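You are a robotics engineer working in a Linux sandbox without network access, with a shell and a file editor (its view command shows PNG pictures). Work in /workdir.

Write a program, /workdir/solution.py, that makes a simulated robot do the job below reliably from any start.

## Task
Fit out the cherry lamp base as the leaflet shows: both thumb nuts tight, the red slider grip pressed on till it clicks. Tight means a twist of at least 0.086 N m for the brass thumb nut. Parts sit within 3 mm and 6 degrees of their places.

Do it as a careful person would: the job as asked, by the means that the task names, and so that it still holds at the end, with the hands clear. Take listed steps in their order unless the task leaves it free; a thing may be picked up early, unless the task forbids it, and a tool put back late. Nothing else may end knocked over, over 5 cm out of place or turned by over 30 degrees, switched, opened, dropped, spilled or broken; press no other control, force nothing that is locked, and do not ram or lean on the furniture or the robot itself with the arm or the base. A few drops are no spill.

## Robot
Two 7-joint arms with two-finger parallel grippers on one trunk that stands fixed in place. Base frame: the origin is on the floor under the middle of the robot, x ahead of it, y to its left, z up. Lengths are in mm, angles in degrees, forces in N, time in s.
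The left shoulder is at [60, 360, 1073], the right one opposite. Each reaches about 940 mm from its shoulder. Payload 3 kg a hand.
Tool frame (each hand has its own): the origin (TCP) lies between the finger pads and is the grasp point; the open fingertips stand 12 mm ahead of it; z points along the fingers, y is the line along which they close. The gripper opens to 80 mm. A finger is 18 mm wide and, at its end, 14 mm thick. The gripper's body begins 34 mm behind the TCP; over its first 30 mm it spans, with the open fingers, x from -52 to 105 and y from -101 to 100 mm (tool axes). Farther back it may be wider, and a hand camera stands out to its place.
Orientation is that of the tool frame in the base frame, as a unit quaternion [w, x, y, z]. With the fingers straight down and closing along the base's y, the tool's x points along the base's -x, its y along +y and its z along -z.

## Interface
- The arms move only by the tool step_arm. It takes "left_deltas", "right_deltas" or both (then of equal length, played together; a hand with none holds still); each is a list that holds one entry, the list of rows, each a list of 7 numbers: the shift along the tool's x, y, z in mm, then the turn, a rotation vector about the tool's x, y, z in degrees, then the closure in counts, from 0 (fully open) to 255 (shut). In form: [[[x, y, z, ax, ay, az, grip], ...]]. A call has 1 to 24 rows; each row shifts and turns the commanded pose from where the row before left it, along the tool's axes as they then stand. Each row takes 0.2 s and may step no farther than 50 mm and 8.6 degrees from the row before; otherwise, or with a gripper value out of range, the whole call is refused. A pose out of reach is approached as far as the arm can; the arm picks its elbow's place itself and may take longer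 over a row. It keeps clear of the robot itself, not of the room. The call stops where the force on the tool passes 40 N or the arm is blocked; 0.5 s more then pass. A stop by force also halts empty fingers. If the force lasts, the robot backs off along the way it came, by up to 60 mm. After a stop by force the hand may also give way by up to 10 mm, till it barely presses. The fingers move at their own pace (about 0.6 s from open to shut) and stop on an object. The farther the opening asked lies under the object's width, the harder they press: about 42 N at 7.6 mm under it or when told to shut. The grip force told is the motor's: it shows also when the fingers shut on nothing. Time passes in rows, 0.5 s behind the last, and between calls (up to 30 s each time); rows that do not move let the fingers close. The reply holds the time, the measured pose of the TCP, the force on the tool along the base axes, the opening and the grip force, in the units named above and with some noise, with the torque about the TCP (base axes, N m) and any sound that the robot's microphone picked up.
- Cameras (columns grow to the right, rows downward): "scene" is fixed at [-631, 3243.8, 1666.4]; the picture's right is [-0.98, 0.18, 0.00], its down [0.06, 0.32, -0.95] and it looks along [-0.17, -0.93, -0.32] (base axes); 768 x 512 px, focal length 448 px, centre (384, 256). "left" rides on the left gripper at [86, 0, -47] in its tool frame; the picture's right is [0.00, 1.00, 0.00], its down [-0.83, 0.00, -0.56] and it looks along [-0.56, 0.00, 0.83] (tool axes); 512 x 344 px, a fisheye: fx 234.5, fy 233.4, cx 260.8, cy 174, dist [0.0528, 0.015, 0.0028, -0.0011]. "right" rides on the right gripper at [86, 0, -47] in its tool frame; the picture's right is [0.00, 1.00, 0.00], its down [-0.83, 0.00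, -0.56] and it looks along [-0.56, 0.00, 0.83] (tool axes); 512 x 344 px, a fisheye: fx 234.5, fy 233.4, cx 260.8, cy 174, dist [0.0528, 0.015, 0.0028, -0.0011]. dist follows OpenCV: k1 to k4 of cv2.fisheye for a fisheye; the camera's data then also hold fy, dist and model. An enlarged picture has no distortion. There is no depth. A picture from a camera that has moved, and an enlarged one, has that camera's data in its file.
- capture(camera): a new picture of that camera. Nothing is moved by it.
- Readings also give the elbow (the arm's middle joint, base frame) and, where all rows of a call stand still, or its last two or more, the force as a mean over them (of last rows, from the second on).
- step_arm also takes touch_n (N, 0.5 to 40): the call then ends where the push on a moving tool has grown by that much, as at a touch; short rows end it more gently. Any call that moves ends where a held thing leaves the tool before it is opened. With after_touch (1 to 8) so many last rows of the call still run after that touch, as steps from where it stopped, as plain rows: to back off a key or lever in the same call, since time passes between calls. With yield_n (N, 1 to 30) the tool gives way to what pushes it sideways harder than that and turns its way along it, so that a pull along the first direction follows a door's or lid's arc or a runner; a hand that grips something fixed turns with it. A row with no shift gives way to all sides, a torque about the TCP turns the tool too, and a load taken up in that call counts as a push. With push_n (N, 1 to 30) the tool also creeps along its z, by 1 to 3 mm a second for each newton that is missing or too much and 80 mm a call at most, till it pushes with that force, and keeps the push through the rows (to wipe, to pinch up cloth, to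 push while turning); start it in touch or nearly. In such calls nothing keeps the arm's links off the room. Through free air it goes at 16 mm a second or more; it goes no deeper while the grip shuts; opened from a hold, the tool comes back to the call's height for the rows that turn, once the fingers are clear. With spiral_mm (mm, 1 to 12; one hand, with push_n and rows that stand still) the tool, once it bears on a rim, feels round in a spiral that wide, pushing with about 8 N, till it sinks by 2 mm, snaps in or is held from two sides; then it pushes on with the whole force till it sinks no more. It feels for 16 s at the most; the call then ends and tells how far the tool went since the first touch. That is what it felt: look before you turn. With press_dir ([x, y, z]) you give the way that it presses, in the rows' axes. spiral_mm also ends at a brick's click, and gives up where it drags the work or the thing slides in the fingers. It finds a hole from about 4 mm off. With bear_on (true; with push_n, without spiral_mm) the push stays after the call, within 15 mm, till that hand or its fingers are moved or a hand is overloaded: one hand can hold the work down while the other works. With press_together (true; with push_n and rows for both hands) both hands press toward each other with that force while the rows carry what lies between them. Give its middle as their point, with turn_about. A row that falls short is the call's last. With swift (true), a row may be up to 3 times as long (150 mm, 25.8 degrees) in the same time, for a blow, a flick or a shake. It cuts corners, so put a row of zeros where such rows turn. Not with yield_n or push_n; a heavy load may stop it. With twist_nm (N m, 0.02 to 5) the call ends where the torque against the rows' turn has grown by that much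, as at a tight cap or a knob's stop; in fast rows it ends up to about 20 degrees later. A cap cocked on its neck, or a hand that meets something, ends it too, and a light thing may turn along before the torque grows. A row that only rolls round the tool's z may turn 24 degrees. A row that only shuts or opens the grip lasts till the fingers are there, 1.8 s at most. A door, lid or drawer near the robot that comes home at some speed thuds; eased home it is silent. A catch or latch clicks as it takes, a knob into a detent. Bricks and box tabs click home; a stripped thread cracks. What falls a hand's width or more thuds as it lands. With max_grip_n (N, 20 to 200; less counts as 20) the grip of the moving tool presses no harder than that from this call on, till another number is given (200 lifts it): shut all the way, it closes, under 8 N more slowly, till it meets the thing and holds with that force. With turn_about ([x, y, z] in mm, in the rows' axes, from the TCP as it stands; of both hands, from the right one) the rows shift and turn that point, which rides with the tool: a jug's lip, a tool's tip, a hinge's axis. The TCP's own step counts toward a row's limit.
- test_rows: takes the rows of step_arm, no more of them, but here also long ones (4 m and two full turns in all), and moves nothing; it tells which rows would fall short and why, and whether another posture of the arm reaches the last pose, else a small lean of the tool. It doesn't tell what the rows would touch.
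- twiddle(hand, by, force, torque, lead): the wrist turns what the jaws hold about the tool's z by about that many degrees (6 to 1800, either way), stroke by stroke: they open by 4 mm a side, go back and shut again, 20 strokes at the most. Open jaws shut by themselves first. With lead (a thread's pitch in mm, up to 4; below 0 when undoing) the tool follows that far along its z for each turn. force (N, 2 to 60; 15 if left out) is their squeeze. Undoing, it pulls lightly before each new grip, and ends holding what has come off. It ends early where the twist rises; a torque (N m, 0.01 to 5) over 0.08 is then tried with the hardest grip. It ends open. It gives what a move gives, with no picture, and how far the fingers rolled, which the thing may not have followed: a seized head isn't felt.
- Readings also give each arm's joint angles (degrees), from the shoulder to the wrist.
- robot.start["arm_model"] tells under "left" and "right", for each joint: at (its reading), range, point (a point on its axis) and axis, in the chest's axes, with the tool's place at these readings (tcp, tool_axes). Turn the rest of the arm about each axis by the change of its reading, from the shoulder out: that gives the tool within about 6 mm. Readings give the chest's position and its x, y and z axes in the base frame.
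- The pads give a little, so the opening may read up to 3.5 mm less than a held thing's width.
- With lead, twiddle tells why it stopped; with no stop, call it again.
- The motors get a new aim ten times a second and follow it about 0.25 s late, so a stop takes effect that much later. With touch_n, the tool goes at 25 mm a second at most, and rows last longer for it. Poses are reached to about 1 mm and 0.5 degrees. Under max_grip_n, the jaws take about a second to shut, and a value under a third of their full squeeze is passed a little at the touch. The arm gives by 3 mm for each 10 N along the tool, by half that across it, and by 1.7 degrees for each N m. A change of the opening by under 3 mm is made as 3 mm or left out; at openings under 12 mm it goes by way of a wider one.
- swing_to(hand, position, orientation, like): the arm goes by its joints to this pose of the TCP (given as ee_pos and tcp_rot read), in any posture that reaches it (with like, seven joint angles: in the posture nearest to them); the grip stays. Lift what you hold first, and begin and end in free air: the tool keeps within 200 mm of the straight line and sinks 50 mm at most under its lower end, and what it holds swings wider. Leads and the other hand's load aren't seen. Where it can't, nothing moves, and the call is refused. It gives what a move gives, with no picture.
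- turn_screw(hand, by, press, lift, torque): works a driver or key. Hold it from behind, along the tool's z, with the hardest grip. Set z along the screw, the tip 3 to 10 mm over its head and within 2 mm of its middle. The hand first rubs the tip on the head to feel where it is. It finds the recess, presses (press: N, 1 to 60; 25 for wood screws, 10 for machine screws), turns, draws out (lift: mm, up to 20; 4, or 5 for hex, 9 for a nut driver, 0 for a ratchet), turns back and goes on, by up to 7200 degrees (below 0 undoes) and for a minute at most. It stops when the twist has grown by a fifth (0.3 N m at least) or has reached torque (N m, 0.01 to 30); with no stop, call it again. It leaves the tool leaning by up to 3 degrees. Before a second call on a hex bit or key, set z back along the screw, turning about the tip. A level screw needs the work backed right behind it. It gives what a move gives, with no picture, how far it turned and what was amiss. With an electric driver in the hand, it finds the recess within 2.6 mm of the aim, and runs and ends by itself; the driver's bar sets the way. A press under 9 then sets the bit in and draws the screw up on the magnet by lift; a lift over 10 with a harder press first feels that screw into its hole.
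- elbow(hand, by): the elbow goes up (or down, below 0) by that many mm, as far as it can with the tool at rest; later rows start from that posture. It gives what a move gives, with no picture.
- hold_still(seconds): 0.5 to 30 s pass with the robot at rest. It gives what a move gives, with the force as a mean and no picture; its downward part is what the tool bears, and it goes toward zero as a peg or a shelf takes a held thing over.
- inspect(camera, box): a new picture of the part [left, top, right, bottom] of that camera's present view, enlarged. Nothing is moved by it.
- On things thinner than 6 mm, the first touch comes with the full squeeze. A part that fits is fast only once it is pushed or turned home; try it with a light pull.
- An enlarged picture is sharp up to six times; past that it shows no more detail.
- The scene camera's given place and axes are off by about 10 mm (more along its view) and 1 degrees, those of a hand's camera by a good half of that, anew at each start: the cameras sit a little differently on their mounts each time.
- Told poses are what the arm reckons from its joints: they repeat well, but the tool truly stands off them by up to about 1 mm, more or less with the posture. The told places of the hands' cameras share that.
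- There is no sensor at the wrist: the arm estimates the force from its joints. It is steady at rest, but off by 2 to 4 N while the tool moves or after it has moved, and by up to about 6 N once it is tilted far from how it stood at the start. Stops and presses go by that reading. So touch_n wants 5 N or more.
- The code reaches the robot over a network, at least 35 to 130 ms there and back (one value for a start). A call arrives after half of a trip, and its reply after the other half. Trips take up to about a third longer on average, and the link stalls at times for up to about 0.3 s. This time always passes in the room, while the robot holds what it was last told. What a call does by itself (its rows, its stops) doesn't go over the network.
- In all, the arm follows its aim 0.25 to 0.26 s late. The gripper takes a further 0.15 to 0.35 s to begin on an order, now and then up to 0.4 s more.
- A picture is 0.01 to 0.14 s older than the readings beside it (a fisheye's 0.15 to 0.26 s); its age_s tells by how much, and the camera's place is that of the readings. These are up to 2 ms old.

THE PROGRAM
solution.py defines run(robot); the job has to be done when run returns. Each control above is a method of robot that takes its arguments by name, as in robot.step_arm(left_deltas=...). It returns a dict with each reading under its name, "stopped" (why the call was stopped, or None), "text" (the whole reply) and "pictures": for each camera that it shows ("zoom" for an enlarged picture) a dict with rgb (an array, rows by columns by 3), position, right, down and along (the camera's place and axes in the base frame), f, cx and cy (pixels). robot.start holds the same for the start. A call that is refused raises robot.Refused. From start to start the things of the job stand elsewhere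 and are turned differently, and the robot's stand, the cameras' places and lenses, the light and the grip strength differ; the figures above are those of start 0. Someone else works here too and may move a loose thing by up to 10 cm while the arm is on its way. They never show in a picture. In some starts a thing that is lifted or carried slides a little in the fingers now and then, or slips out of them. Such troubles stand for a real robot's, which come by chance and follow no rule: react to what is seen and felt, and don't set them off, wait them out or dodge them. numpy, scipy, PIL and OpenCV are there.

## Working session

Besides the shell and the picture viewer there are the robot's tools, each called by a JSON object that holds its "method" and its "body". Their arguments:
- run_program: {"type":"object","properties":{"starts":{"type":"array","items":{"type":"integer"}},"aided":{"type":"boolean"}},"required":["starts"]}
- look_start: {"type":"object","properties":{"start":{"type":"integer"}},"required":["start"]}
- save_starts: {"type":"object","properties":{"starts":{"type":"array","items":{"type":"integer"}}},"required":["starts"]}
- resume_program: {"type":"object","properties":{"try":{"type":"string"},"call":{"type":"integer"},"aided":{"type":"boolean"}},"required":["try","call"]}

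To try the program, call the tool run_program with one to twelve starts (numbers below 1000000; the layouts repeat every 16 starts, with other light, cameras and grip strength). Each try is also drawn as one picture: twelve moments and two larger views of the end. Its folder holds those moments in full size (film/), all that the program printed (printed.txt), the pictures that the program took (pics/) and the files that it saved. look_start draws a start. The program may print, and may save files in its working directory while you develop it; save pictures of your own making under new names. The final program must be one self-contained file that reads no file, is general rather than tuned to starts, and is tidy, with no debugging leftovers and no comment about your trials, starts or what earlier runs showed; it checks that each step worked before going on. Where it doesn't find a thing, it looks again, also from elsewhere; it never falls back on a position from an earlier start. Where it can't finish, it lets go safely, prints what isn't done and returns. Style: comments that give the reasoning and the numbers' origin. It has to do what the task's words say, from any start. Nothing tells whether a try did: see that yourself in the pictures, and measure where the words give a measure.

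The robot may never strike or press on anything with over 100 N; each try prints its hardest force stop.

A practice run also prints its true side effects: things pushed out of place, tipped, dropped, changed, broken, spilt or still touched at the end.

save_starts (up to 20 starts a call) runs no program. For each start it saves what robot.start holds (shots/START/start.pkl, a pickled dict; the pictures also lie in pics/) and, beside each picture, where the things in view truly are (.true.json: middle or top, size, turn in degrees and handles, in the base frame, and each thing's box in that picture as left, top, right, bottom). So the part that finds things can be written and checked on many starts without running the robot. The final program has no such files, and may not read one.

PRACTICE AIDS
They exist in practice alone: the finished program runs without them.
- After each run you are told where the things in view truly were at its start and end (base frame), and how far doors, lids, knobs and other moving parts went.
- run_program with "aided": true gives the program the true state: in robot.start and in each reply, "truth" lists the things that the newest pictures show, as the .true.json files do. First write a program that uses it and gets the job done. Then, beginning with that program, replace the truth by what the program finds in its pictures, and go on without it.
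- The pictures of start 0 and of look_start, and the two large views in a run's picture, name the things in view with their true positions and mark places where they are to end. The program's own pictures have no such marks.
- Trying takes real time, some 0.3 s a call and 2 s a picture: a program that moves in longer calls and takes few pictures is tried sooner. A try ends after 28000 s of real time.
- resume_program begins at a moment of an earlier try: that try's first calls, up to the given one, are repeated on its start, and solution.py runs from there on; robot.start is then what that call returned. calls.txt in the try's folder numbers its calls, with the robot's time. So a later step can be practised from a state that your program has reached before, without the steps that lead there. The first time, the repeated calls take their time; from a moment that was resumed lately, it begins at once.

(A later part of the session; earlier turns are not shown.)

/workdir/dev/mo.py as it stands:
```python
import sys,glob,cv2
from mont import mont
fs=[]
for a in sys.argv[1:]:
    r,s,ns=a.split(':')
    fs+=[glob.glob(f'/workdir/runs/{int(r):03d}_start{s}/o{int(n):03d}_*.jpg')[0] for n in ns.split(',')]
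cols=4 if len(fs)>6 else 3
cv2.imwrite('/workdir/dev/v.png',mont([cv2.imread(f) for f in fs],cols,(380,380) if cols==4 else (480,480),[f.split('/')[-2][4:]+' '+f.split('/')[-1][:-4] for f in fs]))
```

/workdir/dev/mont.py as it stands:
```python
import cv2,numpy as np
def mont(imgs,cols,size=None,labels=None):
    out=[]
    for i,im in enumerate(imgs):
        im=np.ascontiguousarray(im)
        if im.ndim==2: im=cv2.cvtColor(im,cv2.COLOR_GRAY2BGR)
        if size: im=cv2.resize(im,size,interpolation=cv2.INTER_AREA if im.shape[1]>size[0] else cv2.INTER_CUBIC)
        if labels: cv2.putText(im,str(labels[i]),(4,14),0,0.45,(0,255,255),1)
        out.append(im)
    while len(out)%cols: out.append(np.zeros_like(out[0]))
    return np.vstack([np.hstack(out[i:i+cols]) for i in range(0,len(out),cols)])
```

{"method": "run_program", "body": {"starts": [97,98,99,100,101,102,103,104,105,106,109,111]}}

```text
start 97: the program ran to its end; ended at 836 s after 435 calls; force stops 0; side effects: none; picture: runs/051_start97/film.png
truly, at the start (base frame, mm): cherry lamp base middle [785.0, -172.0, 785.0], turned -99.0 degrees; pocket liner middle [630.0, -115.0, 753.0], turned -169.0 degrees; dimmer module middle [790.0, 17.0, 760.0], turned -2.0 degrees; dimmer insert middle [632.0, 72.0, 745.0], turned -55.0 degrees; stepped switch plate middle [792.0, -412.0, 756.0], turned 0.0 degrees; pierced dome middle [561.0, -325.0, 758.0], turned -21.0 degrees; brass thumb nut middle [623.0, -442.0, 745.0], turned 168.0 degrees; brass thumb nut middle [696.0, -431.0, 745.0], turned 127.0 degrees; slider grip middle [642.0, -260.0, 746.0], turned 43.0 degrees; small buffing block middle [587.0, 200.0, 758.0], turned -84.0 degrees; dusting brush middle [662.0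, 160.0, 775.0], turned -90.0 degrees; filler wax stick middle [652.0, 220.0, 771.0], turned -90.0 degrees; sealed polish flask middle [712.0, 215.0, 776.0], turned -90.0 degrees; sealed wax pot middle [787.0, 210.0, 757.0], turned -90.0 degrees
truly, at the end (base frame, mm): cherry lamp base middle [784.0, -172.0, 785.0], turned -99.0 degrees; pocket liner middle [759.0, -168.0, 769.0], turned -99.0 degrees; dimmer module middle [759.0, -168.0, 783.0], turned 81.0 degrees; dimmer insert middle [759.0, -168.0, 791.0], turned 81.0 degrees; stepped switch plate middle [758.0, -168.0, 790.0], turned 81.0 degrees; pierced dome middle [833.0, -179.0, 804.0], turned -15.0 degrees; brass thumb nut middle [765.0, -123.0, 799.0], turned -81.0 degrees; brass thumb nut middle [751.0, -214.0, 799.0], turned 180.0 degrees; slider grip middle [759.0, -168.0, 804.0], turned 81.0 degrees
The lamp base is fitted out.

start 98: the program ran to its end; ended at 1718 s after 760 calls; force stops 0; side effects: none; picture: runs/051_start98/film.png
truly, at the start (base frame, mm): cherry lamp base middle [811.0, -231.0, 785.0], turned -83.0 degrees; pocket liner middle [844.0, 46.0, 753.0], turned 101.0 degrees; dimmer module middle [623.0, 6.0, 760.0], turned 74.0 degrees; dimmer insert middle [589.0, -130.0, 745.0], turned -35.0 degrees; stepped switch plate middle [792.0, -462.0, 756.0], turned 0.0 degrees; pierced dome middle [568.0, -324.0, 758.0], turned 24.0 degrees; brass thumb nut middle [639.0, -194.0, 745.0], turned 15.0 degrees; brass thumb nut middle [656.0, -454.0, 745.0], turned -132.0 degrees; slider grip middle [625.0, -496.0, 746.0], turned 99.0 degrees; small buffing block middle [587.0, 150.0, 758.0], turned -84.0 degrees; dusting brush middle [662.0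, 110.0, 775.0], turned -90.0 degrees; filler wax stick middle [652.0, 170.0, 771.0], turned -90.0 degrees; sealed polish flask middle [712.0, 165.0, 776.0], turned -90.0 degrees
truly, at the end (base frame, mm): cherry lamp base middle [808.0, -230.0, 785.0], turned -84.0 degrees; pocket liner middle [783.0, -232.0, 769.0], turned 96.0 degrees; dimmer module middle [782.0, -233.0, 783.0], turned -83.0 degrees; dimmer insert middle [782.0, -234.0, 791.0], turned -84.0 degrees; stepped switch plate middle [782.0, -233.0, 790.0], turned -84.0 degrees; pierced dome middle [858.0, -224.0, 804.0], turned 31.0 degrees; brass thumb nut middle [777.0, -187.0, 799.0], turned 67.0 degrees; brass thumb nut middle [787.0, -279.0, 799.0], turned -95.0 degrees
Setback: the right arm was stopped on its way: stopped (right hand): the held thing left the tool; the commanded pose is now the measured one.
The lamp base is fitted out.

start 99: the program ran to its end; ended at 965 s after 528 calls; force stops 0; side effects: none; picture: runs/051_start99/film.png
truly, at the start (base frame, mm): cherry lamp base middle [781.0, -204.0, 785.0], turned -94.0 degrees; pocket liner middle [794.0, 49.0, 753.0], turned -131.0 degrees; dimmer module middle [595.0, 8.0, 760.0], turned 175.0 degrees; dimmer insert middle [535.0, -186.0, 745.0], turned 96.0 degrees; stepped switch plate middle [793.0, -416.0, 756.0], turned 0.0 degrees; pierced dome middle [605.0, -309.0, 758.0], turned -127.0 degrees; brass thumb nut middle [865.0, 19.0, 745.0], turned 180.0 degrees; brass thumb nut middle [644.0, -76.0, 745.0], turned -41.0 degrees; slider grip middle [724.0, 146.0, 746.0], turned 41.0 degrees; dusting brush middle [662.0, 160.0, 775.0], turned -90.0 degrees; filler wax stick middle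 [652.0, 220.0, 771.0], turned -90.0 degrees; sealed polish flask middle [712.0, 215.0, 776.0], turned -90.0 degrees; small buffing block middle [587.0, 200.0, 758.0], turned -84.0 degrees; sealed wax pot middle [787.0, 210.0, 757.0], turned -90.0 degrees; care caddy middle [711.0, 375.0, 755.0], turned -90.0 degrees; leaflet middle [1008.0, -88.0, 873.0], turned -83.0 degrees
truly, at the end (base frame, mm): cherry lamp base middle [778.0, -205.0, 785.0], turned -94.0 degrees; pocket liner middle [752.0, -203.0, 769.0], turned -95.0 degrees; dimmer module middle [752.0, -203.0, 783.0], turned -94.0 degrees; dimmer insert middle [752.0, -204.0, 791.0], turned -94.0 degrees; stepped switch plate middle [753.0, -204.0, 790.0], turned 86.0 degrees; pierced dome middle [827.0, -208.0, 804.0], turned -131.0 degrees; brass thumb nut middle [755.0, -157.0, 799.0], turned -142.0 degrees; brass thumb nut middle [749.0, -249.0, 799.0], turned -2.0 degrees; slider grip middle [752.0, -203.0, 804.0], turned -94.0 degrees
The lamp base is fitted out.

start 100: the program ran to its end; ended at 902 s after 489 calls; force stops 0; side effects: none; picture: runs/051_start100/film.png
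truly, at the start (base frame, mm): cherry lamp base middle [771.0, -186.0, 785.0], turned -103.0 degrees; pocket liner middle [824.0, 137.0, 753.0], turned -16.0 degrees; dimmer module middle [719.0, 9.0, 760.0], turned -6.0 degrees; dimmer insert middle [607.0, -73.0, 745.0], turned -116.0 degrees; stepped switch plate middle [792.0, -412.0, 756.0], turned 0.0 degrees; pierced dome middle [670.0, -417.0, 758.0], turned -154.0 degrees; brass thumb nut middle [575.0, -203.0, 745.0], turned 10.0 degrees; brass thumb nut middle [876.0, -422.0, 745.0], turned 148.0 degrees; slider grip middle [611.0, 12.0, 746.0], turned 75.0 degrees; dusting brush middle [662.0, 160.0, 775.0], turned -90.0 degrees; filler wax stick middle [652.0, 220.0, 771.0], turned -90.0 degrees; small buffing block middle [587.0, 200.0, 758.0], turned -84.0 degrees; sealed polish flask middle [712.0, 215.0, 776.0], turned -90.0 degrees; sealed wax pot middle [787.0, 210.0, 757.0], turned -90.0 degrees; care caddy middle [711.0, 375.0, 755.0], turned -90.0 degrees
truly, at the end (base frame, mm): cherry lamp base middle [770.0, -186.0, 785.0], turned -103.0 degrees; pocket liner middle [745.0, -181.0, 769.0], turned 77.0 degrees; dimmer module middle [745.0, -180.0, 783.0], turned 77.0 degrees; dimmer insert middle [745.0, -180.0, 791.0], turned -103.0 degrees; stepped switch plate middle [745.0, -180.0, 790.0], turned 76.0 degrees; pierced dome middle [819.0, -197.0, 804.0], turned -152.0 degrees; brass thumb nut middle [755.0, -135.0, 799.0], turned 65.0 degrees; brass thumb nut middle [734.0, -225.0, 799.0], turned -168.0 degrees; slider grip middle [745.0, -180.0, 804.0], turned 77.0 degrees
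The lamp base is fitted out.

start 101: the program ran to its end; ended at 1187 s after 617 calls; force stops 0; side effects: none; picture: runs/051_start101/film.png
truly, at the start (base frame, mm): cherry lamp base middle [841.0, -190.0, 785.0], turned -92.0 degrees; pocket liner middle [794.0, 37.0, 753.0], turned 43.0 degrees; dimmer module middle [672.0, -20.0, 760.0], turned -29.0 degrees; dimmer insert middle [683.0, -118.0, 745.0], turned -134.0 degrees; stepped switch plate middle [842.0, -412.0, 756.0], turned 0.0 degrees; pierced dome middle [695.0, -432.0, 758.0], turned 160.0 degrees; brass thumb nut middle [635.0, -190.0, 745.0], turned 18.0 degrees; brass thumb nut middle [658.0, -312.0, 745.0], turned -138.0 degrees; slider grip middle [722.0, -206.0, 746.0], turned -102.0 degrees; small buffing block middle [637.0, 200.0, 758.0], turned -84.0 degrees; dusting brush middle [712.0, 160.0, 775.0], turned -90.0 degrees; filler wax stick middle [702.0, 220.0, 771.0], turned -90.0 degrees; sealed polish flask middle [762.0, 215.0, 776.0], turned -90.0 degrees; sealed wax pot middle [837.0, 210.0, 757.0], turned -90.0 degrees
truly, at the end (base frame, mm): cherry lamp base middle [839.0, -191.0, 785.0], turned -92.0 degrees; pocket liner middle [813.0, -191.0, 769.0], turned 88.0 degrees; dimmer module middle [813.0, -191.0, 783.0], turned 89.0 degrees; dimmer insert middle [814.0, -190.0, 791.0], turned -92.0 degrees; stepped switch plate middle [814.0, -190.0, 790.0], turned -92.0 degrees; pierced dome middle [889.0, -193.0, 804.0], turned 101.0 degrees; brass thumb nut middle [815.0, -144.0, 799.0], turned 54.0 degrees; brass thumb nut middle [812.0, -236.0, 799.0], turned -109.0 degrees; slider grip middle [813.0, -191.0, 804.0], turned -91.0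 degrees
Setback: the right arm was stopped on its way: stopped (right hand): the held thing left the tool; the commanded pose is now the measured one.
Setback: the right arm was stopped on its way: stopped (right hand): the held thing left the tool; the commanded pose is now the measured one.
The lamp base is fitted out.

start 102: the program ran to its end; ended at 939 s after 526 calls; force stops 0; side effects: none; picture: runs/051_start102/film.png
truly, at the start (base frame, mm): cherry lamp base middle [735.0, -233.0, 785.0], turned -95.0 degrees; pocket liner middle [858.0, -22.0, 753.0], turned -151.0 degrees; dimmer module middle [782.0, 59.0, 760.0], turned -172.0 degrees; dimmer insert middle [622.0, -33.0, 745.0], turned 10.0 degrees; stepped switch plate middle [792.0, -462.0, 756.0], turned 0.0 degrees; pierced dome middle [596.0, -170.0, 758.0], turned -156.0 degrees; brass thumb nut middle [587.0, -387.0, 745.0], turned -111.0 degrees; brass thumb nut middle [612.0, -428.0, 745.0], turned -47.0 degrees; slider grip middle [703.0, -25.0, 746.0], turned 55.0 degrees; small buffing block middle [587.0, 150.0, 758.0], turned -84.0 degrees; dusting brush middle [662.0, 110.0, 775.0], turned -90.0 degrees; filler wax stick middle [652.0, 170.0, 771.0], turned -90.0 degrees
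truly, at the end (base frame, mm): cherry lamp base middle [734.0, -233.0, 785.0], turned -95.0 degrees; pocket liner middle [708.0, -231.0, 769.0], turned -95.0 degrees; dimmer module middle [708.0, -232.0, 783.0], turned 85.0 degrees; dimmer insert middle [708.0, -232.0, 791.0], turned 84.0 degrees; stepped switch plate middle [708.0, -231.0, 790.0], turned 84.0 degrees; pierced dome middle [783.0, -237.0, 804.0], turned -161.0 degrees; brass thumb nut middle [712.0, -185.0, 799.0], turned -65.0 degrees; brass thumb nut middle [703.0, -276.0, 799.0], turned 16.0 degrees; slider grip middle [708.0, -232.0, 804.0], turned 85.0 degrees
The lamp base is fitted out.

start 103: the program ran to its end; ended at 1171 s after 647 calls; force stops 1, the hardest at 40 N; side effects: none; picture: runs/051_start103/film.png
truly, at the start (base frame, mm): cherry lamp base middle [746.0, -162.0, 785.0], turned -92.0 degrees; pocket liner middle [584.0, -29.0, 753.0], turned -168.0 degrees; dimmer module middle [810.0, 84.0, 760.0], turned -97.0 degrees; dimmer insert middle [659.0, -460.0, 745.0], turned 41.0 degrees; stepped switch plate middle [792.0, -409.0, 756.0], turned 6.0 degrees; pierced dome middle [589.0, -234.0, 758.0], turned -33.0 degrees; brass thumb nut middle [751.0, 6.0, 745.0], turned 87.0 degrees; brass thumb nut middle [675.0, -398.0, 745.0], turned -67.0 degrees; slider grip middle [566.0, -90.0, 746.0], turned -141.0 degrees; dusting brush middle [662.0, 160.0, 775.0], turned -90.0 degrees; small buffing block middle [587.0, 200.0, 758.0], turned -84.0 degrees; filler wax stick middle [652.0, 220.0, 771.0], turned -90.0 degrees; sealed polish flask middle [712.0, 215.0, 776.0], turned -90.0 degrees; sealed wax pot middle [787.0, 210.0, 757.0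], turned -90.0 degrees
truly, at the end (base frame, mm): cherry lamp base middle [744.0, -162.0, 785.0], turned -92.0 degrees; pocket liner middle [718.0, -162.0, 769.0], turned -91.0 degrees; dimmer module middle [719.0, -162.0, 783.0], turned -91.0 degrees; dimmer insert middle [719.0, -162.0, 791.0], turned 88.0 degrees; stepped switch plate middle [718.0, -162.0, 790.0], turned 88.0 degrees; pierced dome middle [794.0, -163.0, 804.0], turned -34.0 degrees; brass thumb nut middle [717.0, -207.0, 799.0], turned -85.0 degrees; brass thumb nut middle [720.0, -115.0, 799.0], turned -30.0 degrees; slider grip middle [719.0, -162.0, 804.0], turned -91.0 degrees
Setback: the thumb nut does not go into its place.
The lamp base is fitted out.

start 104: the program ran to its end; ended at 932 s after 497 calls; force stops 0; side effects: none; picture: runs/051_start104/film.png
truly, at the start (base frame, mm): cherry lamp base middle [803.0, -196.0, 785.0], turned -91.0 degrees; pocket liner middle [824.0, 60.0, 753.0], turned -65.0 degrees; dimmer module middle [716.0, 73.0, 760.0], turned -17.0 degrees; dimmer insert middle [603.0, 54.0, 745.0], turned -3.0 degrees; stepped switch plate middle [792.0, -412.0, 756.0], turned 0.0 degrees; pierced dome middle [589.0, -227.0, 758.0], turned -58.0 degrees; brass thumb nut middle [597.0, -287.0, 745.0], turned 169.0 degrees; brass thumb nut middle [636.0, -66.0, 745.0], turned -149.0 degrees; slider grip middle [675.0, -132.0, 746.0], turned 52.0 degrees; small buffing block middle [587.0, 200.0, 758.0], turned -84.0 degrees; dusting brush middle [662.0, 160.0, 775.0], turned -90.0 degrees; filler wax stick middle [652.0, 220.0, 771.0], turned -90.0 degrees
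truly, at the end (base frame, mm): cherry lamp base middle [802.0, -197.0, 785.0], turned -91.0 degrees; pocket liner middle [776.0, -197.0, 769.0], turned -91.0 degrees; dimmer module middle [775.0, -196.0, 783.0], turned 89.0 degrees; dimmer insert middle [775.0, -196.0, 791.0], turned 89.0 degrees; stepped switch plate middle [775.0, -196.0, 790.0], turned 89.0 degrees; pierced dome middle [852.0, -198.0, 804.0], turned -59.0 degrees; brass thumb nut middle [777.0, -150.0, 799.0], turned -98.0 degrees; brass thumb nut middle [775.0, -242.0, 799.0], turned -103.0 degrees; slider grip middle [775.0, -196.0, 804.0], turned 88.0 degrees
The lamp base is fitted out.

start 105: the program ran to its end; ended at 1151 s after 608 calls; force stops 0; side effects: none; picture: runs/051_start105/film.png
truly, at the start (base frame, mm): cherry lamp base middle [763.0, -189.0, 785.0], turned -89.0 degrees; pocket liner middle [858.0, 10.0, 753.0], turned 128.0 degrees; dimmer module middle [663.0, 14.0, 760.0], turned -28.0 degrees; dimmer insert middle [593.0, -112.0, 745.0], turned 132.0 degrees; stepped switch plate middle [790.0, -411.0, 756.0], turned -1.0 degrees; pierced dome middle [644.0, -379.0, 758.0], turned -75.0 degrees; brass thumb nut middle [595.0, -262.0, 745.0], turned 98.0 degrees; slider grip middle [788.0, 44.0, 746.0], turned -162.0 degrees; dusting brush middle [662.0, 160.0, 775.0], turned -90.0 degrees; small buffing block middle [587.0, 200.0, 758.0], turned -84.0 degrees; filler wax stick middle [652.0, 220.0, 771.0], turned -90.0 degrees; sealed polish flask middle [712.0, 215.0, 776.0], turned -90.0 degrees; sealed wax pot middle [787.0, 210.0, 757.0], turned -90.0 degrees; care caddy middle [711.0, 375.0, 755.0], turned -90.0 degrees
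truly, at the end (base frame, mm): cherry lamp base middle [762.0, -190.0, 785.0], turned -89.0 degrees; pocket liner middle [737.0, -190.0, 769.0], turned -89.0 degrees; dimmer module middle [736.0, -190.0, 783.0], turned -89.0 degrees; dimmer insert middle [736.0, -190.0, 791.0], turned 91.0 degrees; stepped switch plate middle [735.0, -190.0, 790.0], turned -89.0 degrees; pierced dome middle [813.0, -188.0, 804.0], turned -73.0 degrees; brass thumb nut middle [737.0, -236.0, 799.0], turned -132.0 degrees; brass thumb nut middle [735.0, -144.0, 799.0], turned 150.0 degrees; slider grip middle [736.0, -190.0, 804.0], turned -88.0 degrees
Setback: the fingers closed to 0.0 mm on the pocket liner, not to 42.6.
The lamp base is fitted out.

start 106: the program ran to its end; ended at 861 s after 459 calls; force stops 0; side effects: none; picture: runs/051_start106/film.png
truly, at the start (base frame, mm): cherry lamp base middle [803.0, -171.0, 785.0], turned -94.0 degrees; pocket liner middle [870.0, 133.0, 753.0], turned -44.0 degrees; dimmer module middle [747.0, 68.0, 760.0], turned 59.0 degrees; dimmer insert middle [635.0, -120.0, 745.0], turned -101.0 degrees; stepped switch plate middle [842.0, -412.0, 756.0], turned 0.0 degrees; pierced dome middle [579.0, -228.0, 758.0], turned 96.0 degrees; brass thumb nut middle [636.0, -48.0, 745.0], turned 174.0 degrees; brass thumb nut middle [739.0, -369.0, 745.0], turned 144.0 degrees; slider grip middle [635.0, -303.0, 746.0], turned 128.0 degrees; dusting brush middle [712.0, 160.0, 775.0], turned -90.0 degrees; filler wax stick middle [702.0, 220.0, 771.0], turned -90.0 degrees; sealed polish flask middle [762.0, 215.0, 776.0], turned -90.0 degrees; small buffing block middle [637.0, 200.0, 758.0], turned -84.0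 degrees; sealed wax pot middle [837.0, 210.0, 757.0], turned -90.0 degrees; care caddy middle [761.0, 375.0, 755.0], turned -90.0 degrees
truly, at the end (base frame, mm): cherry lamp base middle [803.0, -171.0, 785.0], turned -94.0 degrees; pocket liner middle [777.0, -169.0, 769.0], turned -94.0 degrees; dimmer module middle [777.0, -170.0, 783.0], turned -94.0 degrees; dimmer insert middle [777.0, -169.0, 791.0], turned -94.0 degrees; stepped switch plate middle [776.0, -170.0, 790.0], turned 86.0 degrees; pierced dome middle [853.0, -174.0, 804.0], turned 93.0 degrees; brass thumb nut middle [780.0, -124.0, 799.0], turned -137.0 degrees; brass thumb nut middle [773.0, -215.0, 799.0], turned 147.0 degrees; slider grip middle [777.0, -170.0, 804.0], turned 86.0 degrees
The lamp base is fitted out.

start 109: the program ran to its end; ended at 1423 s after 711 calls; force stops 0; side effects: none; picture: runs/051_start109/film.png
truly, at the start (base frame, mm): cherry lamp base middle [757.0, 320.0, 785.0], turned -43.0 degrees; pocket liner middle [506.0, 294.0, 753.0], turned -18.0 degrees; dimmer module middle [554.0, 472.0, 760.0], turned -85.0 degrees; dimmer insert middle [427.0, 398.0, 745.0], turned -119.0 degrees; stepped switch plate middle [922.0, 198.0, 756.0], turned 45.0 degrees; pierced dome middle [838.0, 48.0, 758.0], turned -150.0 degrees; brass thumb nut middle [733.0, 163.0, 745.0], turned -168.0 degrees; brass thumb nut middle [768.0, 114.0, 745.0], turned 43.0 degrees; slider grip middle [661.0, 119.0, 746.0], turned -11.0 degrees; dusting brush middle [426.0, 511.0, 775.0], turned -45.0 degrees; filler wax stick middle [376.0, 546.0, 771.0], turned -45.0 degrees; small buffing block middle [344.0, 486.0, 758.0], turned -39.0 degrees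; sealed polish flask middle [422.0, 585.0, 776.0], turned -45.0 degrees; sealed wax pot middle [479.0, 634.0, 757.0], turned -45.0 degrees; leaflet middle [833.0, 543.0, 873.0], turned -44.0 degrees
truly, at the end (base frame, mm): cherry lamp base middle [756.0, 318.0, 785.0], turned -44.0 degrees; dimmer module middle [738.0, 300.0, 783.0], turned 136.0 degrees; dimmer insert middle [737.0, 300.0, 791.0], turned 136.0 degrees; stepped switch plate middle [738.0, 299.0, 790.0], turned 136.0 degrees; pierced dome middle [790.0, 353.0, 804.0], turned -89.0 degrees; brass thumb nut middle [771.0, 267.0, 799.0], turned -133.0 degrees; brass thumb nut middle [705.0, 331.0, 799.0], turned -161.0 degrees; slider grip middle [738.0, 300.0, 804.0], turned -44.0 degrees; dusting brush middle [426.0, 511.0, 775.0], turned -45.0 degrees; filler wax stick middle [376.0, 546.0, 771.0], turned -45.0 degrees; sealed polish flask middle [422.0, 585.0, 776.0], turned -45.0 degrees; small buffing block middle [344.0, 486.0, 758.0], turned -39.0 degrees; sealed wax pot middle [479.0, 634.0, 757.0], turned -45.0 degrees; care caddy middle [308.0, 697.0, 755.0], turned -45.0 degrees
Setback: the left arm was stopped on its way: stopped (left hand): the held thing left the tool; the commanded pose is now the measured one.
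Setback: the left arm was stopped on its way: stopped (left hand): the held thing left the tool; the commanded pose is now the measured one.
Setback: the left hand was stopped on its way up: stopped in row 4 (left hand): the held thing left the tool; the commanded pose is now the measured one.
The lamp base is fitted out.

start 111: the program ran to its end; ended at 949 s after 525 calls; force stops 0; side effects: none; picture: runs/051_start111/film.png
truly, at the start (base frame, mm): cherry lamp base middle [772.0, -163.0, 785.0], turned -90.0 degrees; pocket liner middle [719.0, 83.0, 753.0], turned -172.0 degrees; dimmer module middle [603.0, 86.0, 760.0], turned -168.0 degrees; dimmer insert middle [586.0, -177.0, 745.0], turned 46.0 degrees; stepped switch plate middle [792.0, -412.0, 756.0], turned 0.0 degrees; pierced dome middle [607.0, -321.0, 758.0], turned 137.0 degrees; slider grip middle [658.0, -122.0, 746.0], turned -74.0 degrees; dusting brush middle [662.0, 160.0, 775.0], turned -90.0 degrees; small buffing block middle [587.0, 200.0, 758.0], turned -84.0 degrees; filler wax stick middle [652.0, 220.0, 771.0], turned -90.0 degrees; sealed polish flask middle [712.0, 215.0, 776.0], turned -90.0 degrees; sealed wax pot middle [787.0, 210.0, 757.0], turned -90.0 degrees; care caddy middle [711.0, 375.0, 755.0], turned -90.0 degrees
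truly, at the end (base frame, mm): cherry lamp base middle [771.0, -163.0, 785.0], turned -90.0 degrees; pocket liner middle [746.0, -164.0, 769.0], turned 91.0 degrees; dimmer module middle [745.0, -164.0, 783.0], turned 90.0 degrees; dimmer insert middle [745.0, -163.0, 791.0], turned -90.0 degrees; stepped switch plate middle [745.0, -163.0, 790.0], turned -90.0 degrees; pierced dome middle [821.0, -163.0, 804.0], turned 136.0 degrees; brass thumb nut middle [745.0, -117.0, 799.0], turned -95.0 degrees; brass thumb nut middle [746.0, -209.0, 799.0], turned 106.0 degrees; slider grip middle [745.0, -164.0, 804.0], turned -90.0 degrees
The lamp base is fitted out.
```

```bash
cd /workdir/runs; F() { grep -v "\] hunt\|found \|socket\|side" | sed -E 's/ cost .* leans/ leans/; s/yaws.*to / to /' | cut -c1-${W:-130}; }; awk '/checkpoint switch plate/{p=1} p' 051_start98/log.txt | F | grep -v "\] down\|\] load\|\] base\|\] closed\|\] sight"; echo; awk '/checkpoint switch plate/{p=1} /checkpoint slider/{p=0} p' 051_start103/log.txt | F | head -75; grep -B3 -A3 STOP 051_start103/log.txt | cut -c1-150
```

```text
[1144 c556] checkpoint switch plate
[1144 c556] plan thumb nut right merit 14.4 w 15.8 leans 0 0  to seat
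[1179 c582] pull 0.1 [2.5, 0.5, -3.7]
[1193 c584] twiddle 90.0 None [0.1 0.4] [ 0.2 -0.2 17.1]
[1246 c589] twiddle 720.0 None [-0.2  0.2] [ 0.1  0.2 18. ]
[1299 c594] twiddle 720.0 None [-1.1 -0.5] [ 0.4  0.3 16.5]
[1339 c599] twiddle 420.0 None [0.1 0. ] [-0.   0.2 16.5]
[1358 c604] twiddle 103.0 the twist at the wrist rose to the torque asked for [-0.4  0.2] [-0.3  0.1 16.7]
[1375 c609] twiddle 23.0 the twist at the wrist rose to the torque asked for [0.3 0.1] [-0.1  0.2 16.6]
[1378 c611] stroke 14.6 27.1
[1384 c617] check thumb nut 0.7 [ 0.16 -0.02  0.56 -0.11 -0.06  0.  ] True #56
[1384 c617] checkpoint thumb nut
[1384 c617] plan thumb nut right merit 14.4 w 15.8 leans 0 0  to seat
[1419 c643] pull 0.1 [4.1, 1.0, -4.7]
[1433 c645] twiddle 90.0 None [-0.3  0.5] [-0.1  0.5 20.1]
[1485 c650] twiddle 720.0 None [-0.2 -0.3] [ 0.  0. 17.]
[1537 c655] twiddle 720.0 None [-0.8  0.2] [ 0.5 -0.1 17.3]
[1577 c660] twiddle 420.0 None [-0.2  0.5] [ 0.2 -0.3 16.4]
[1595 c665] twiddle 83.0 the twist at the wrist rose to the torque asked for [ 0.3 -0.3] [-0.5 -0.7 16.9]
[1610 c670] twiddle 2.0 the twist at the wrist rose to the torque asked for [ 0.4 -0.5] [-0.6  0.1 16.4]
[1614 c672] stroke 14.6 26.9
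[1621 c679] check thumb nut 0.67 [ 0.01  0.1   0.15  0.31 -0.18 -0.  ] True #62
[1621 c679] checkpoint thumb nut
[1621 c679] plan slider grip right merit 13.6 w 26.7 leans 0 0  to seat
[1643 c698] stem 0.78 [-0.5   0.22 -0.02 -0.   -0.    0.01] #67
[1660 c714]    HEARD: snap
[1660 c714] press 18 True [-11.9, -3.2, 26.2] [ 0.2  0.2 -1.5]
[1668 c721] check slider grip 0.7 [ 0.31 -0.09  1.45 -0.01  0.01  0.06] True #69
[1668 c721] checkpoint slider grip
[1668 c721] plan pierced dome right merit 11.7 w 47.2 leans 5 5  to seat
[1713 c759] check pierced dome 0.49 [ 0.22  0.85  0.98  0.43  0.24 -0.  ] True #75
[1713 c759] checkpoint pierced dome

[329 c276] checkpoint switch plate
[329 c276] plan thumb nut right merit 14.4 w 15.8 leans 0 0  to seat
[335 c280] sight thumb nut 0.66 [ 0.55  0.24  0.03  0.   -0.   -0.  ] #31
[341 c285] down [-0.1 -0.2  0.2] [-0.7, 1.2, 1.3] 0.3 0.4 -0.3
[343 c287] closed 14.6 15.8 30.9
[344 c289] load thumb nut 0.89 [ 0.21 -0.09  0.35 -0.   -0.02 -0.  ] 14.6 w -0.01 0.62 #32
[350 c294] load thumb nut 0.9 [ 0.    0.01  0.05 -0.   -0.07  0.  ] 14.6 #33
[350 c295] base 0.62 [-0.33 -0.19  0.    0.    0.   -0.16] #34
[357 c301] down [0.  0.1 1.7] [-6.3, 0.6, 5.7] 0.3 -0.3 0.1 0.2
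[363 c303] pull 0.0 [2.2, 3.8, -4.6]
[377 c305] twiddle 90.0 None [0.  0.3] [-0.1 -0.2 17.3]
[380 c309] down [ 0.5 -0.2  0.6] [-0.4, 1.3, 0.3] 0.9 -0.2 -0.0
[429 c310] twiddle 720.0 None [-0.8 -0.1] [ 0.5 -0.2 20.3]
[432 c314] down [-0.8  0.1 -0.2] [-0.3, 1.2, 0.8] 0.5 -0.4 0.5
[481 c315] twiddle 720.0 None [ 0.  -0.2] [-0.8  0.1 18.9]
[484 c319] down [ 0.2  0.4 -0.1] [-0.5, 0.8, 0.6] -0.6 -0.3 0.4
[521 c320] twiddle 420.0 None [-0.9  0.1] [ 0.2  0.4 17.1]
[524 c324] down [-0.   0.3  0.4] [-0.2, 0.2, 0.3] -0.1 -0.0 -0.1
[538 c325] twiddle 64.0 the twist at the wrist rose to the torque asked for [-0.2  0.1] [-0.   0.3 17.4]
[541 c329] down [ 0.4 -0.1 -0.5] [-1.3, 1.1, 0.0] 0.2 0.0 0.1
[553 c330] twiddle 2.0 the twist at the wrist rose to the torque asked for [0.  0.2] [ 0.4 -0.1 16.8]
[558 c332] stroke 14.6 31.4
[563 c338] base 0.63 [0.08 0.68 0.   0.   0.   0.6 ] #35
[563 c339] check thumb nut 0.68 [ 0.19 -0.23  0.65 -0.44 -0.16 -0.  ] True #36
[563 c339] checkpoint thumb nut
[563 c339] plan thumb nut right merit 14.2 w 15.8 leans 0 0  to seat
[569 c343] sight thumb nut 0.67 [ 0.12 -0.81  0.02 -0.    0.    0.  ] #37
[575 c348] down [-0.4  0.4  0.3] [-0.7, 1.3, 0.1] 0.1 0.4 -0.3
[577 c350] closed 14.6 15.8 30.8
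[578 c352] load thumb nut 0.83 [ 0.24 -0.08  0.4   0.   -0.04  0.  ] 14.6 w -0.01 0.76 #38
[588 c358] load thumb nut 0.88 [-0.01  0.    0.01  0.   -0.1   0.  ] 14.6 #39
[588 c359] base 0.68 [ 0.28 -0.17  0.    0.   -0.    0.07] #40
[595 c365] down [0.1 0.5 0.7] [-0.8, 0.8, 0.7] -0.4 0.2 0.4 -0.1
[600 c367] pull 2.4 [0.5, 1.3, 0.5]
[602 c370] load thumb nut 0.56 [ 0.02  0.07  5.66 -0.01  0.52  0.  ] 14.6 #41
[609 c373] down [ 0.3 -0.6  5.4] [-1.8, 0.2, 7.2] 0.0 1.2 2.4
[614 c375] pull 2.6 [0.3, 1.7, 0.6]
[617 c378] load thumb nut 0.66 [ 0.    0.03  0.11 -0.01 -0.09  0.  ] 14.6 #42
[622 c380] down [ 0.9 -0.3  8. ] [3.0, 3.3, 5.5] 2.2 3.5
[628 c382] pull 3.2 [0.1, 0.2, 1.1]
[630 c385] load thumb nut 0.59 [ 0.01  0.04  0.04 -0.01  0.01  0.  ] 14.6 #43
[636 c387] down [ 0.1 -0.5  7. ] [-2.0, -0.7, 7.0] 2.6 2.5
[642 c389] pull 3.5 [-1.4, 0.7, -0.3]
[644 c392] load thumb nut 0.56 [ 0.01  0.02 -0.33 -0.01  8.26  0.  ] 14.6 #44
[650 c395] down [ 0.3 -0.9  5.9] [-3.2, -0.9, 6.8] 0.5 1.8 2.9
[656 c397] pull 3.4 [-0.3, 1.6, 0.0]
[659 c400] load thumb nut 0.48 [ 0.01 -0.01 -0.13  0.01  7.47 -0.  ] 14.6 #45
[666 c404] down [ 0.8 -0.5  4.6] [-1.6, -1.3, 8.3] 0.5 0.4 1.8 3.1
[672 c406] pull 3.6 [-1.1, 0.9, 0.2]
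[674 c409] load thumb nut 0.63 [ 0.01 -0.   -0.12  0.    4.34 -0.  ] 14.6 #46
[681 c413] down [-0.2 -1.2  4.2] [-2.0, -2.7, 7.0] 0.7 -0.3 1.2 2.7
[688 c415] pull 4.0 [-0.8, 2.5, 0.5]
[690 c418] load thumb nut 0.62 [ 0.   -0.01 -0.04  0.    0.69 -0.  ] 14.6 #47
[697 c422] down [ 0.4 -0.6  4.1] [-2.4, -0.1, 7.0] 0.9 0.0 1.3 2.6
[703 c424] pull 3.8 [-0.1, 2.6, 0.6]
[705 c427] load thumb nut 0.63 [ 0.   -0.   -0.04  0.    0.06 -0.  ] 14.6 #48
[712 c431] down [ 0.  -0.9  4.3] [-1.7, -2.1, 6.0] 0.6 0.5 1.3 2.8
[719 c433] pull 3.3 [-0.7, 1.9, -0.5]
[721 c436] load thumb nut 0.62 [ 0.   -0.01 -0.04  0.   -0.02 -0.  ] 14.6 #49
[728 c440] down [ 0.4 -1.1  4.2] [-1.6, -2.2, 5.9] 0.9 0.1 1.2 2.7
[734 c442] pull 3.2 [0.3, 1.4, -0.7]
[737 c445] load thumb nut 0.64 [ 0.   -0.01 -0.04  0.    0.07 -0.  ] 14.6 #50
[744 c449] down [ 0.4 -0.6  4.1] [-2.9, -0.4, 6.8] 0.4 0.9 1.1 2.6
[746 c450]    STOP: step_arm stopped in row 9 (right hand): the force on the tool passed its limit at 40 N (the reading
[747 c451] pull 2.3 [-0.2, 0.6, 0.8]
[749 c454] load thumb nut 0.6 [ 0.   -0.01 -0.02 -0.   -0.03 -0.  ] 14.6 #51
[754 c458] down [0.6 0.3 4.2] [0.1, 0.5, 5.2] -0.2 0.4 1.2 2.7
[760 c460] pull 2.3 [-0.7, 1.1, 0.6]
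[762 c463] load thumb nut 0.63 [ 0.   -0.   -0.01  0.    0.17 -0.  ] 14.6 #52
[769 c467] down [ 0.1 -0.1  4.1] [-2.4, -0.4, 6.8] -0.5 -0.1 1.1 2.6
[776 c469] pull 2.2 [0.2, 2.1, 0.6]
[778 c472] load thumb nut 0.63 [ 0.   -0.01 -0.03  0.    0.15 -0.  ] 14.6 #53
[778 c472] checkpoint TROUBLE the thumb nut does not go into its place
[794 c484] down [-0.1  0.7  0.1] [-0.5, 0.6, 0.2] -0.1 0.2 0.5 -0.2 -0.0
[819 c502] result thumb nut 59 0.64 [ 688.77 -351.85  740.3    -0.     -0.    -91.59] 0
[734 c442] pull 3.2 [0.3, 1.4, -0.7]
[737 c445] load thumb nut 0.64 [ 0.   -0.01 -0.04  0.    0.07 -0.  ] 14.6 #50
[744 c449] down [ 0.4 -0.6  4.1] [-2.9, -0.4, 6.8] 0.4 0.9 1.1 2.6
[746 c450]    STOP: step_arm stopped in row 9 (right hand): the force on the tool passed its limit at 40 N (the reading
[747 c451] pull 2.3 [-0.2, 0.6, 0.8]
[749 c454] load thumb nut 0.6 [ 0.   -0.01 -0.02 -0.   -0.03 -0.  ] 14.6 #51
[754 c458] down [0.6 0.3 4.2] [0.1, 0.5, 5.2] -0.2 0.4 1.2 2.7
```

View /workdir/runs/051_start98/film.png

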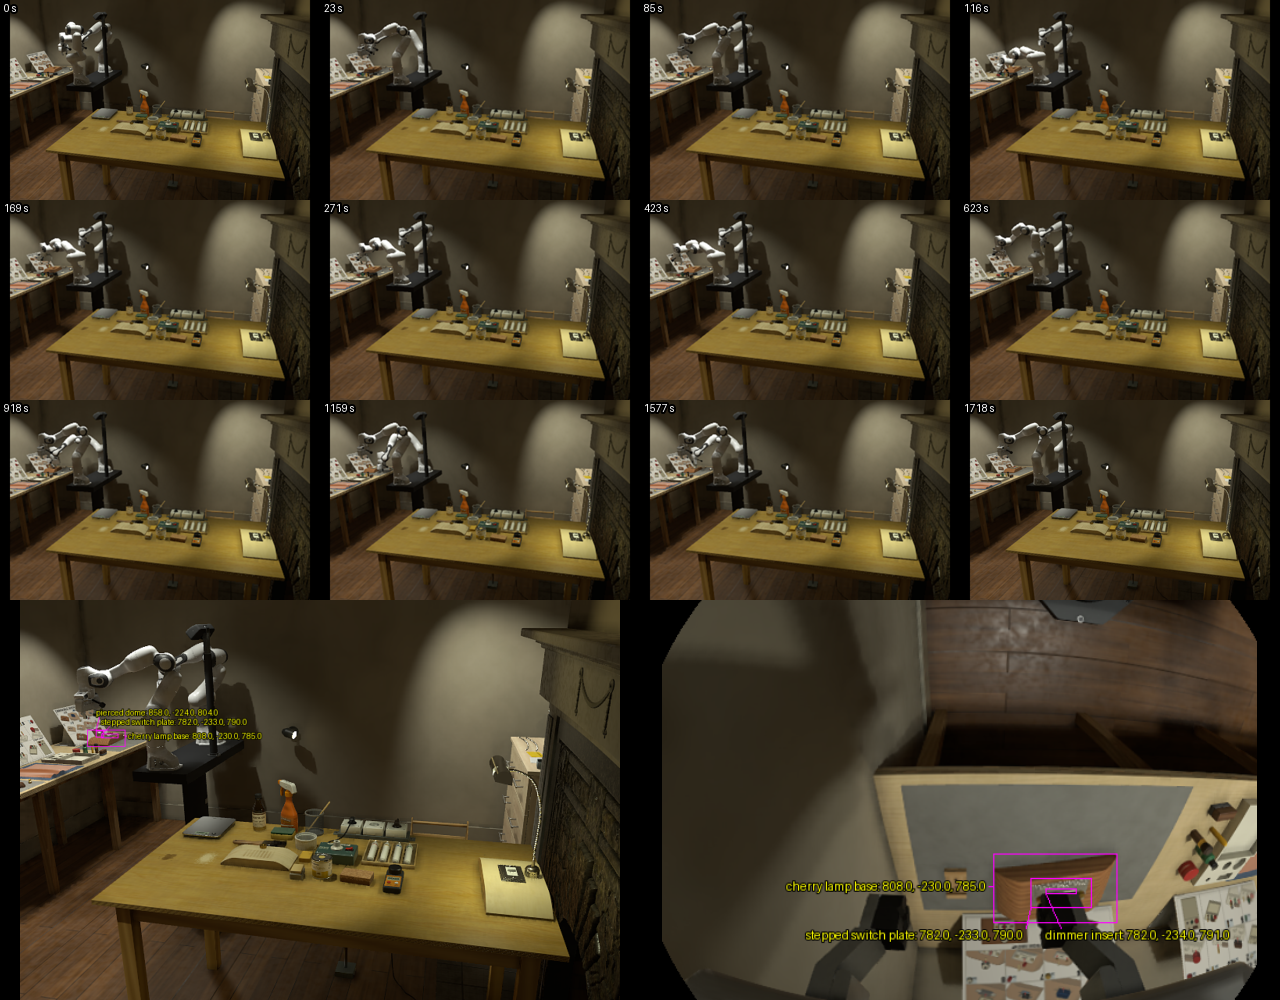

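```bash
cd /workdir/dev; python mo.py 51:98:74 51:103:39,41,42,44,47,51,53; F() { grep -v "\] hunt\|found \|socket\|side" | sed -E 's/ cost .* leans/ leans/; s/yaws.*to / to /' | cut -c1-${W:-130}; }; awk '/checkpoint switch plate/{exit} 1' ../runs/051_start98/log.txt | F | grep -v "\] down\|\] load\|\] base\|\] closed\|\] sight"
```

```text
 fingers left 0.82 [-3.97  1.48 -4.67 -0.05 -0.22 -0.15]
[0 c1] fingers right 0.83 [ -2.45  -4.7  -10.3    0.06   0.01   0.25]
[37 c42] findbase 0.51 None
[58 c53] plan pocket liner left merit 8.4 w 67.0 leans 17 17  to (array([761.,  13.]), 0)
[91 c58] plan pocket liner left merit 8.0 w 67.0 leans 20 20  to (array([761.,  13.]), 0)
[136 c87] plan pocket liner right merit 10.9 w 42.6 leans 0 0  to seat
[175 c109] result pocket liner 111 0.43 [759.68  12.55 740.3   -0.    -0.   -90.63] 0
[224 c124] result pocket liner 108 0.42 [759.26  12.52 740.3   -0.    -0.   -90.36] 0
[224 c124] plan pocket liner right merit 10.9 w 42.6 leans 0 0  to seat
[292 c146] result pocket liner 0
[358 c187] findbase 0.59 [-0.03 -0.61  0.77  0.01  0.    0.06]
[394 c202] result pocket liner 0
[443 c217] result pocket liner 0
[490 c231] findbase 0.56 [ 0.54  0.32  0.45 -0.02 -0.01 -0.18]
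[490 c231] result pocket liner 118 0.41 [758.5   12.43 740.3   -0.    -0.   -90.01] 0
[545 c248] result pocket liner 0
[593 c263] result pocket liner 0
[643 c277] result pocket liner 0
[693 c292] findbase 0.61 [-0.65  0.31  0.46 -0.02 -0.01  0.08]
[693 c292] result pocket liner 0
[745 c307] result pocket liner 0
[796 c322] result pocket liner 0
[845 c337] result pocket liner 0
[845 c337] plan pocket liner right merit 10.9 w 42.6 leans 0 0  to seat
[921 c382] check pocket liner 0.34 [ 0.22  0.89  0.69 -0.91  0.58 -0.18] False #24
[921 c382] checkpoint pocket liner
[921 c382] plan dimmer module right merit 10.9 w 24.1 leans 0 0  to seat
[945 c399]    STOP: swing_to stopped (right hand): the held thing left the tool; the commanded pose is now the measured
[945 c399] checkpoint TROUBLE the right arm was stopped on its way: stopped (right hand): the held thing left the tool; the comman
[963 c412] result dimmer module 230 0.66 [ 676.66  -31.42  740.3    -0.     -0.   -106.67] 0
[963 c412] plan dimmer module right merit 10.8 w 24.1 leans 0 0  to seat
[1056 c479] check dimmer module 0.58 [-0.04 -0.26  0.43  0.17 -0.35 -0.22] True #38
[1056 c479] checkpoint dimmer module
[1056 c479] plan dimmer insert right merit 10.9 w 34.4 leans 0 0  to seat
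[1100 c518] check dimmer insert 0.78 [-0.21 -0.16  0.93  0.07  0.29 -0.18] True #44
[1100 c518] checkpoint dimmer insert
[1100 c518] plan switch plate right merit 12.7 w 61.5 leans 0 0  to seat
[1144 c556] check switch plate 0.61 [ 0.37 -0.5   0.1   0.11 -0.29 -0.03] True #50
```

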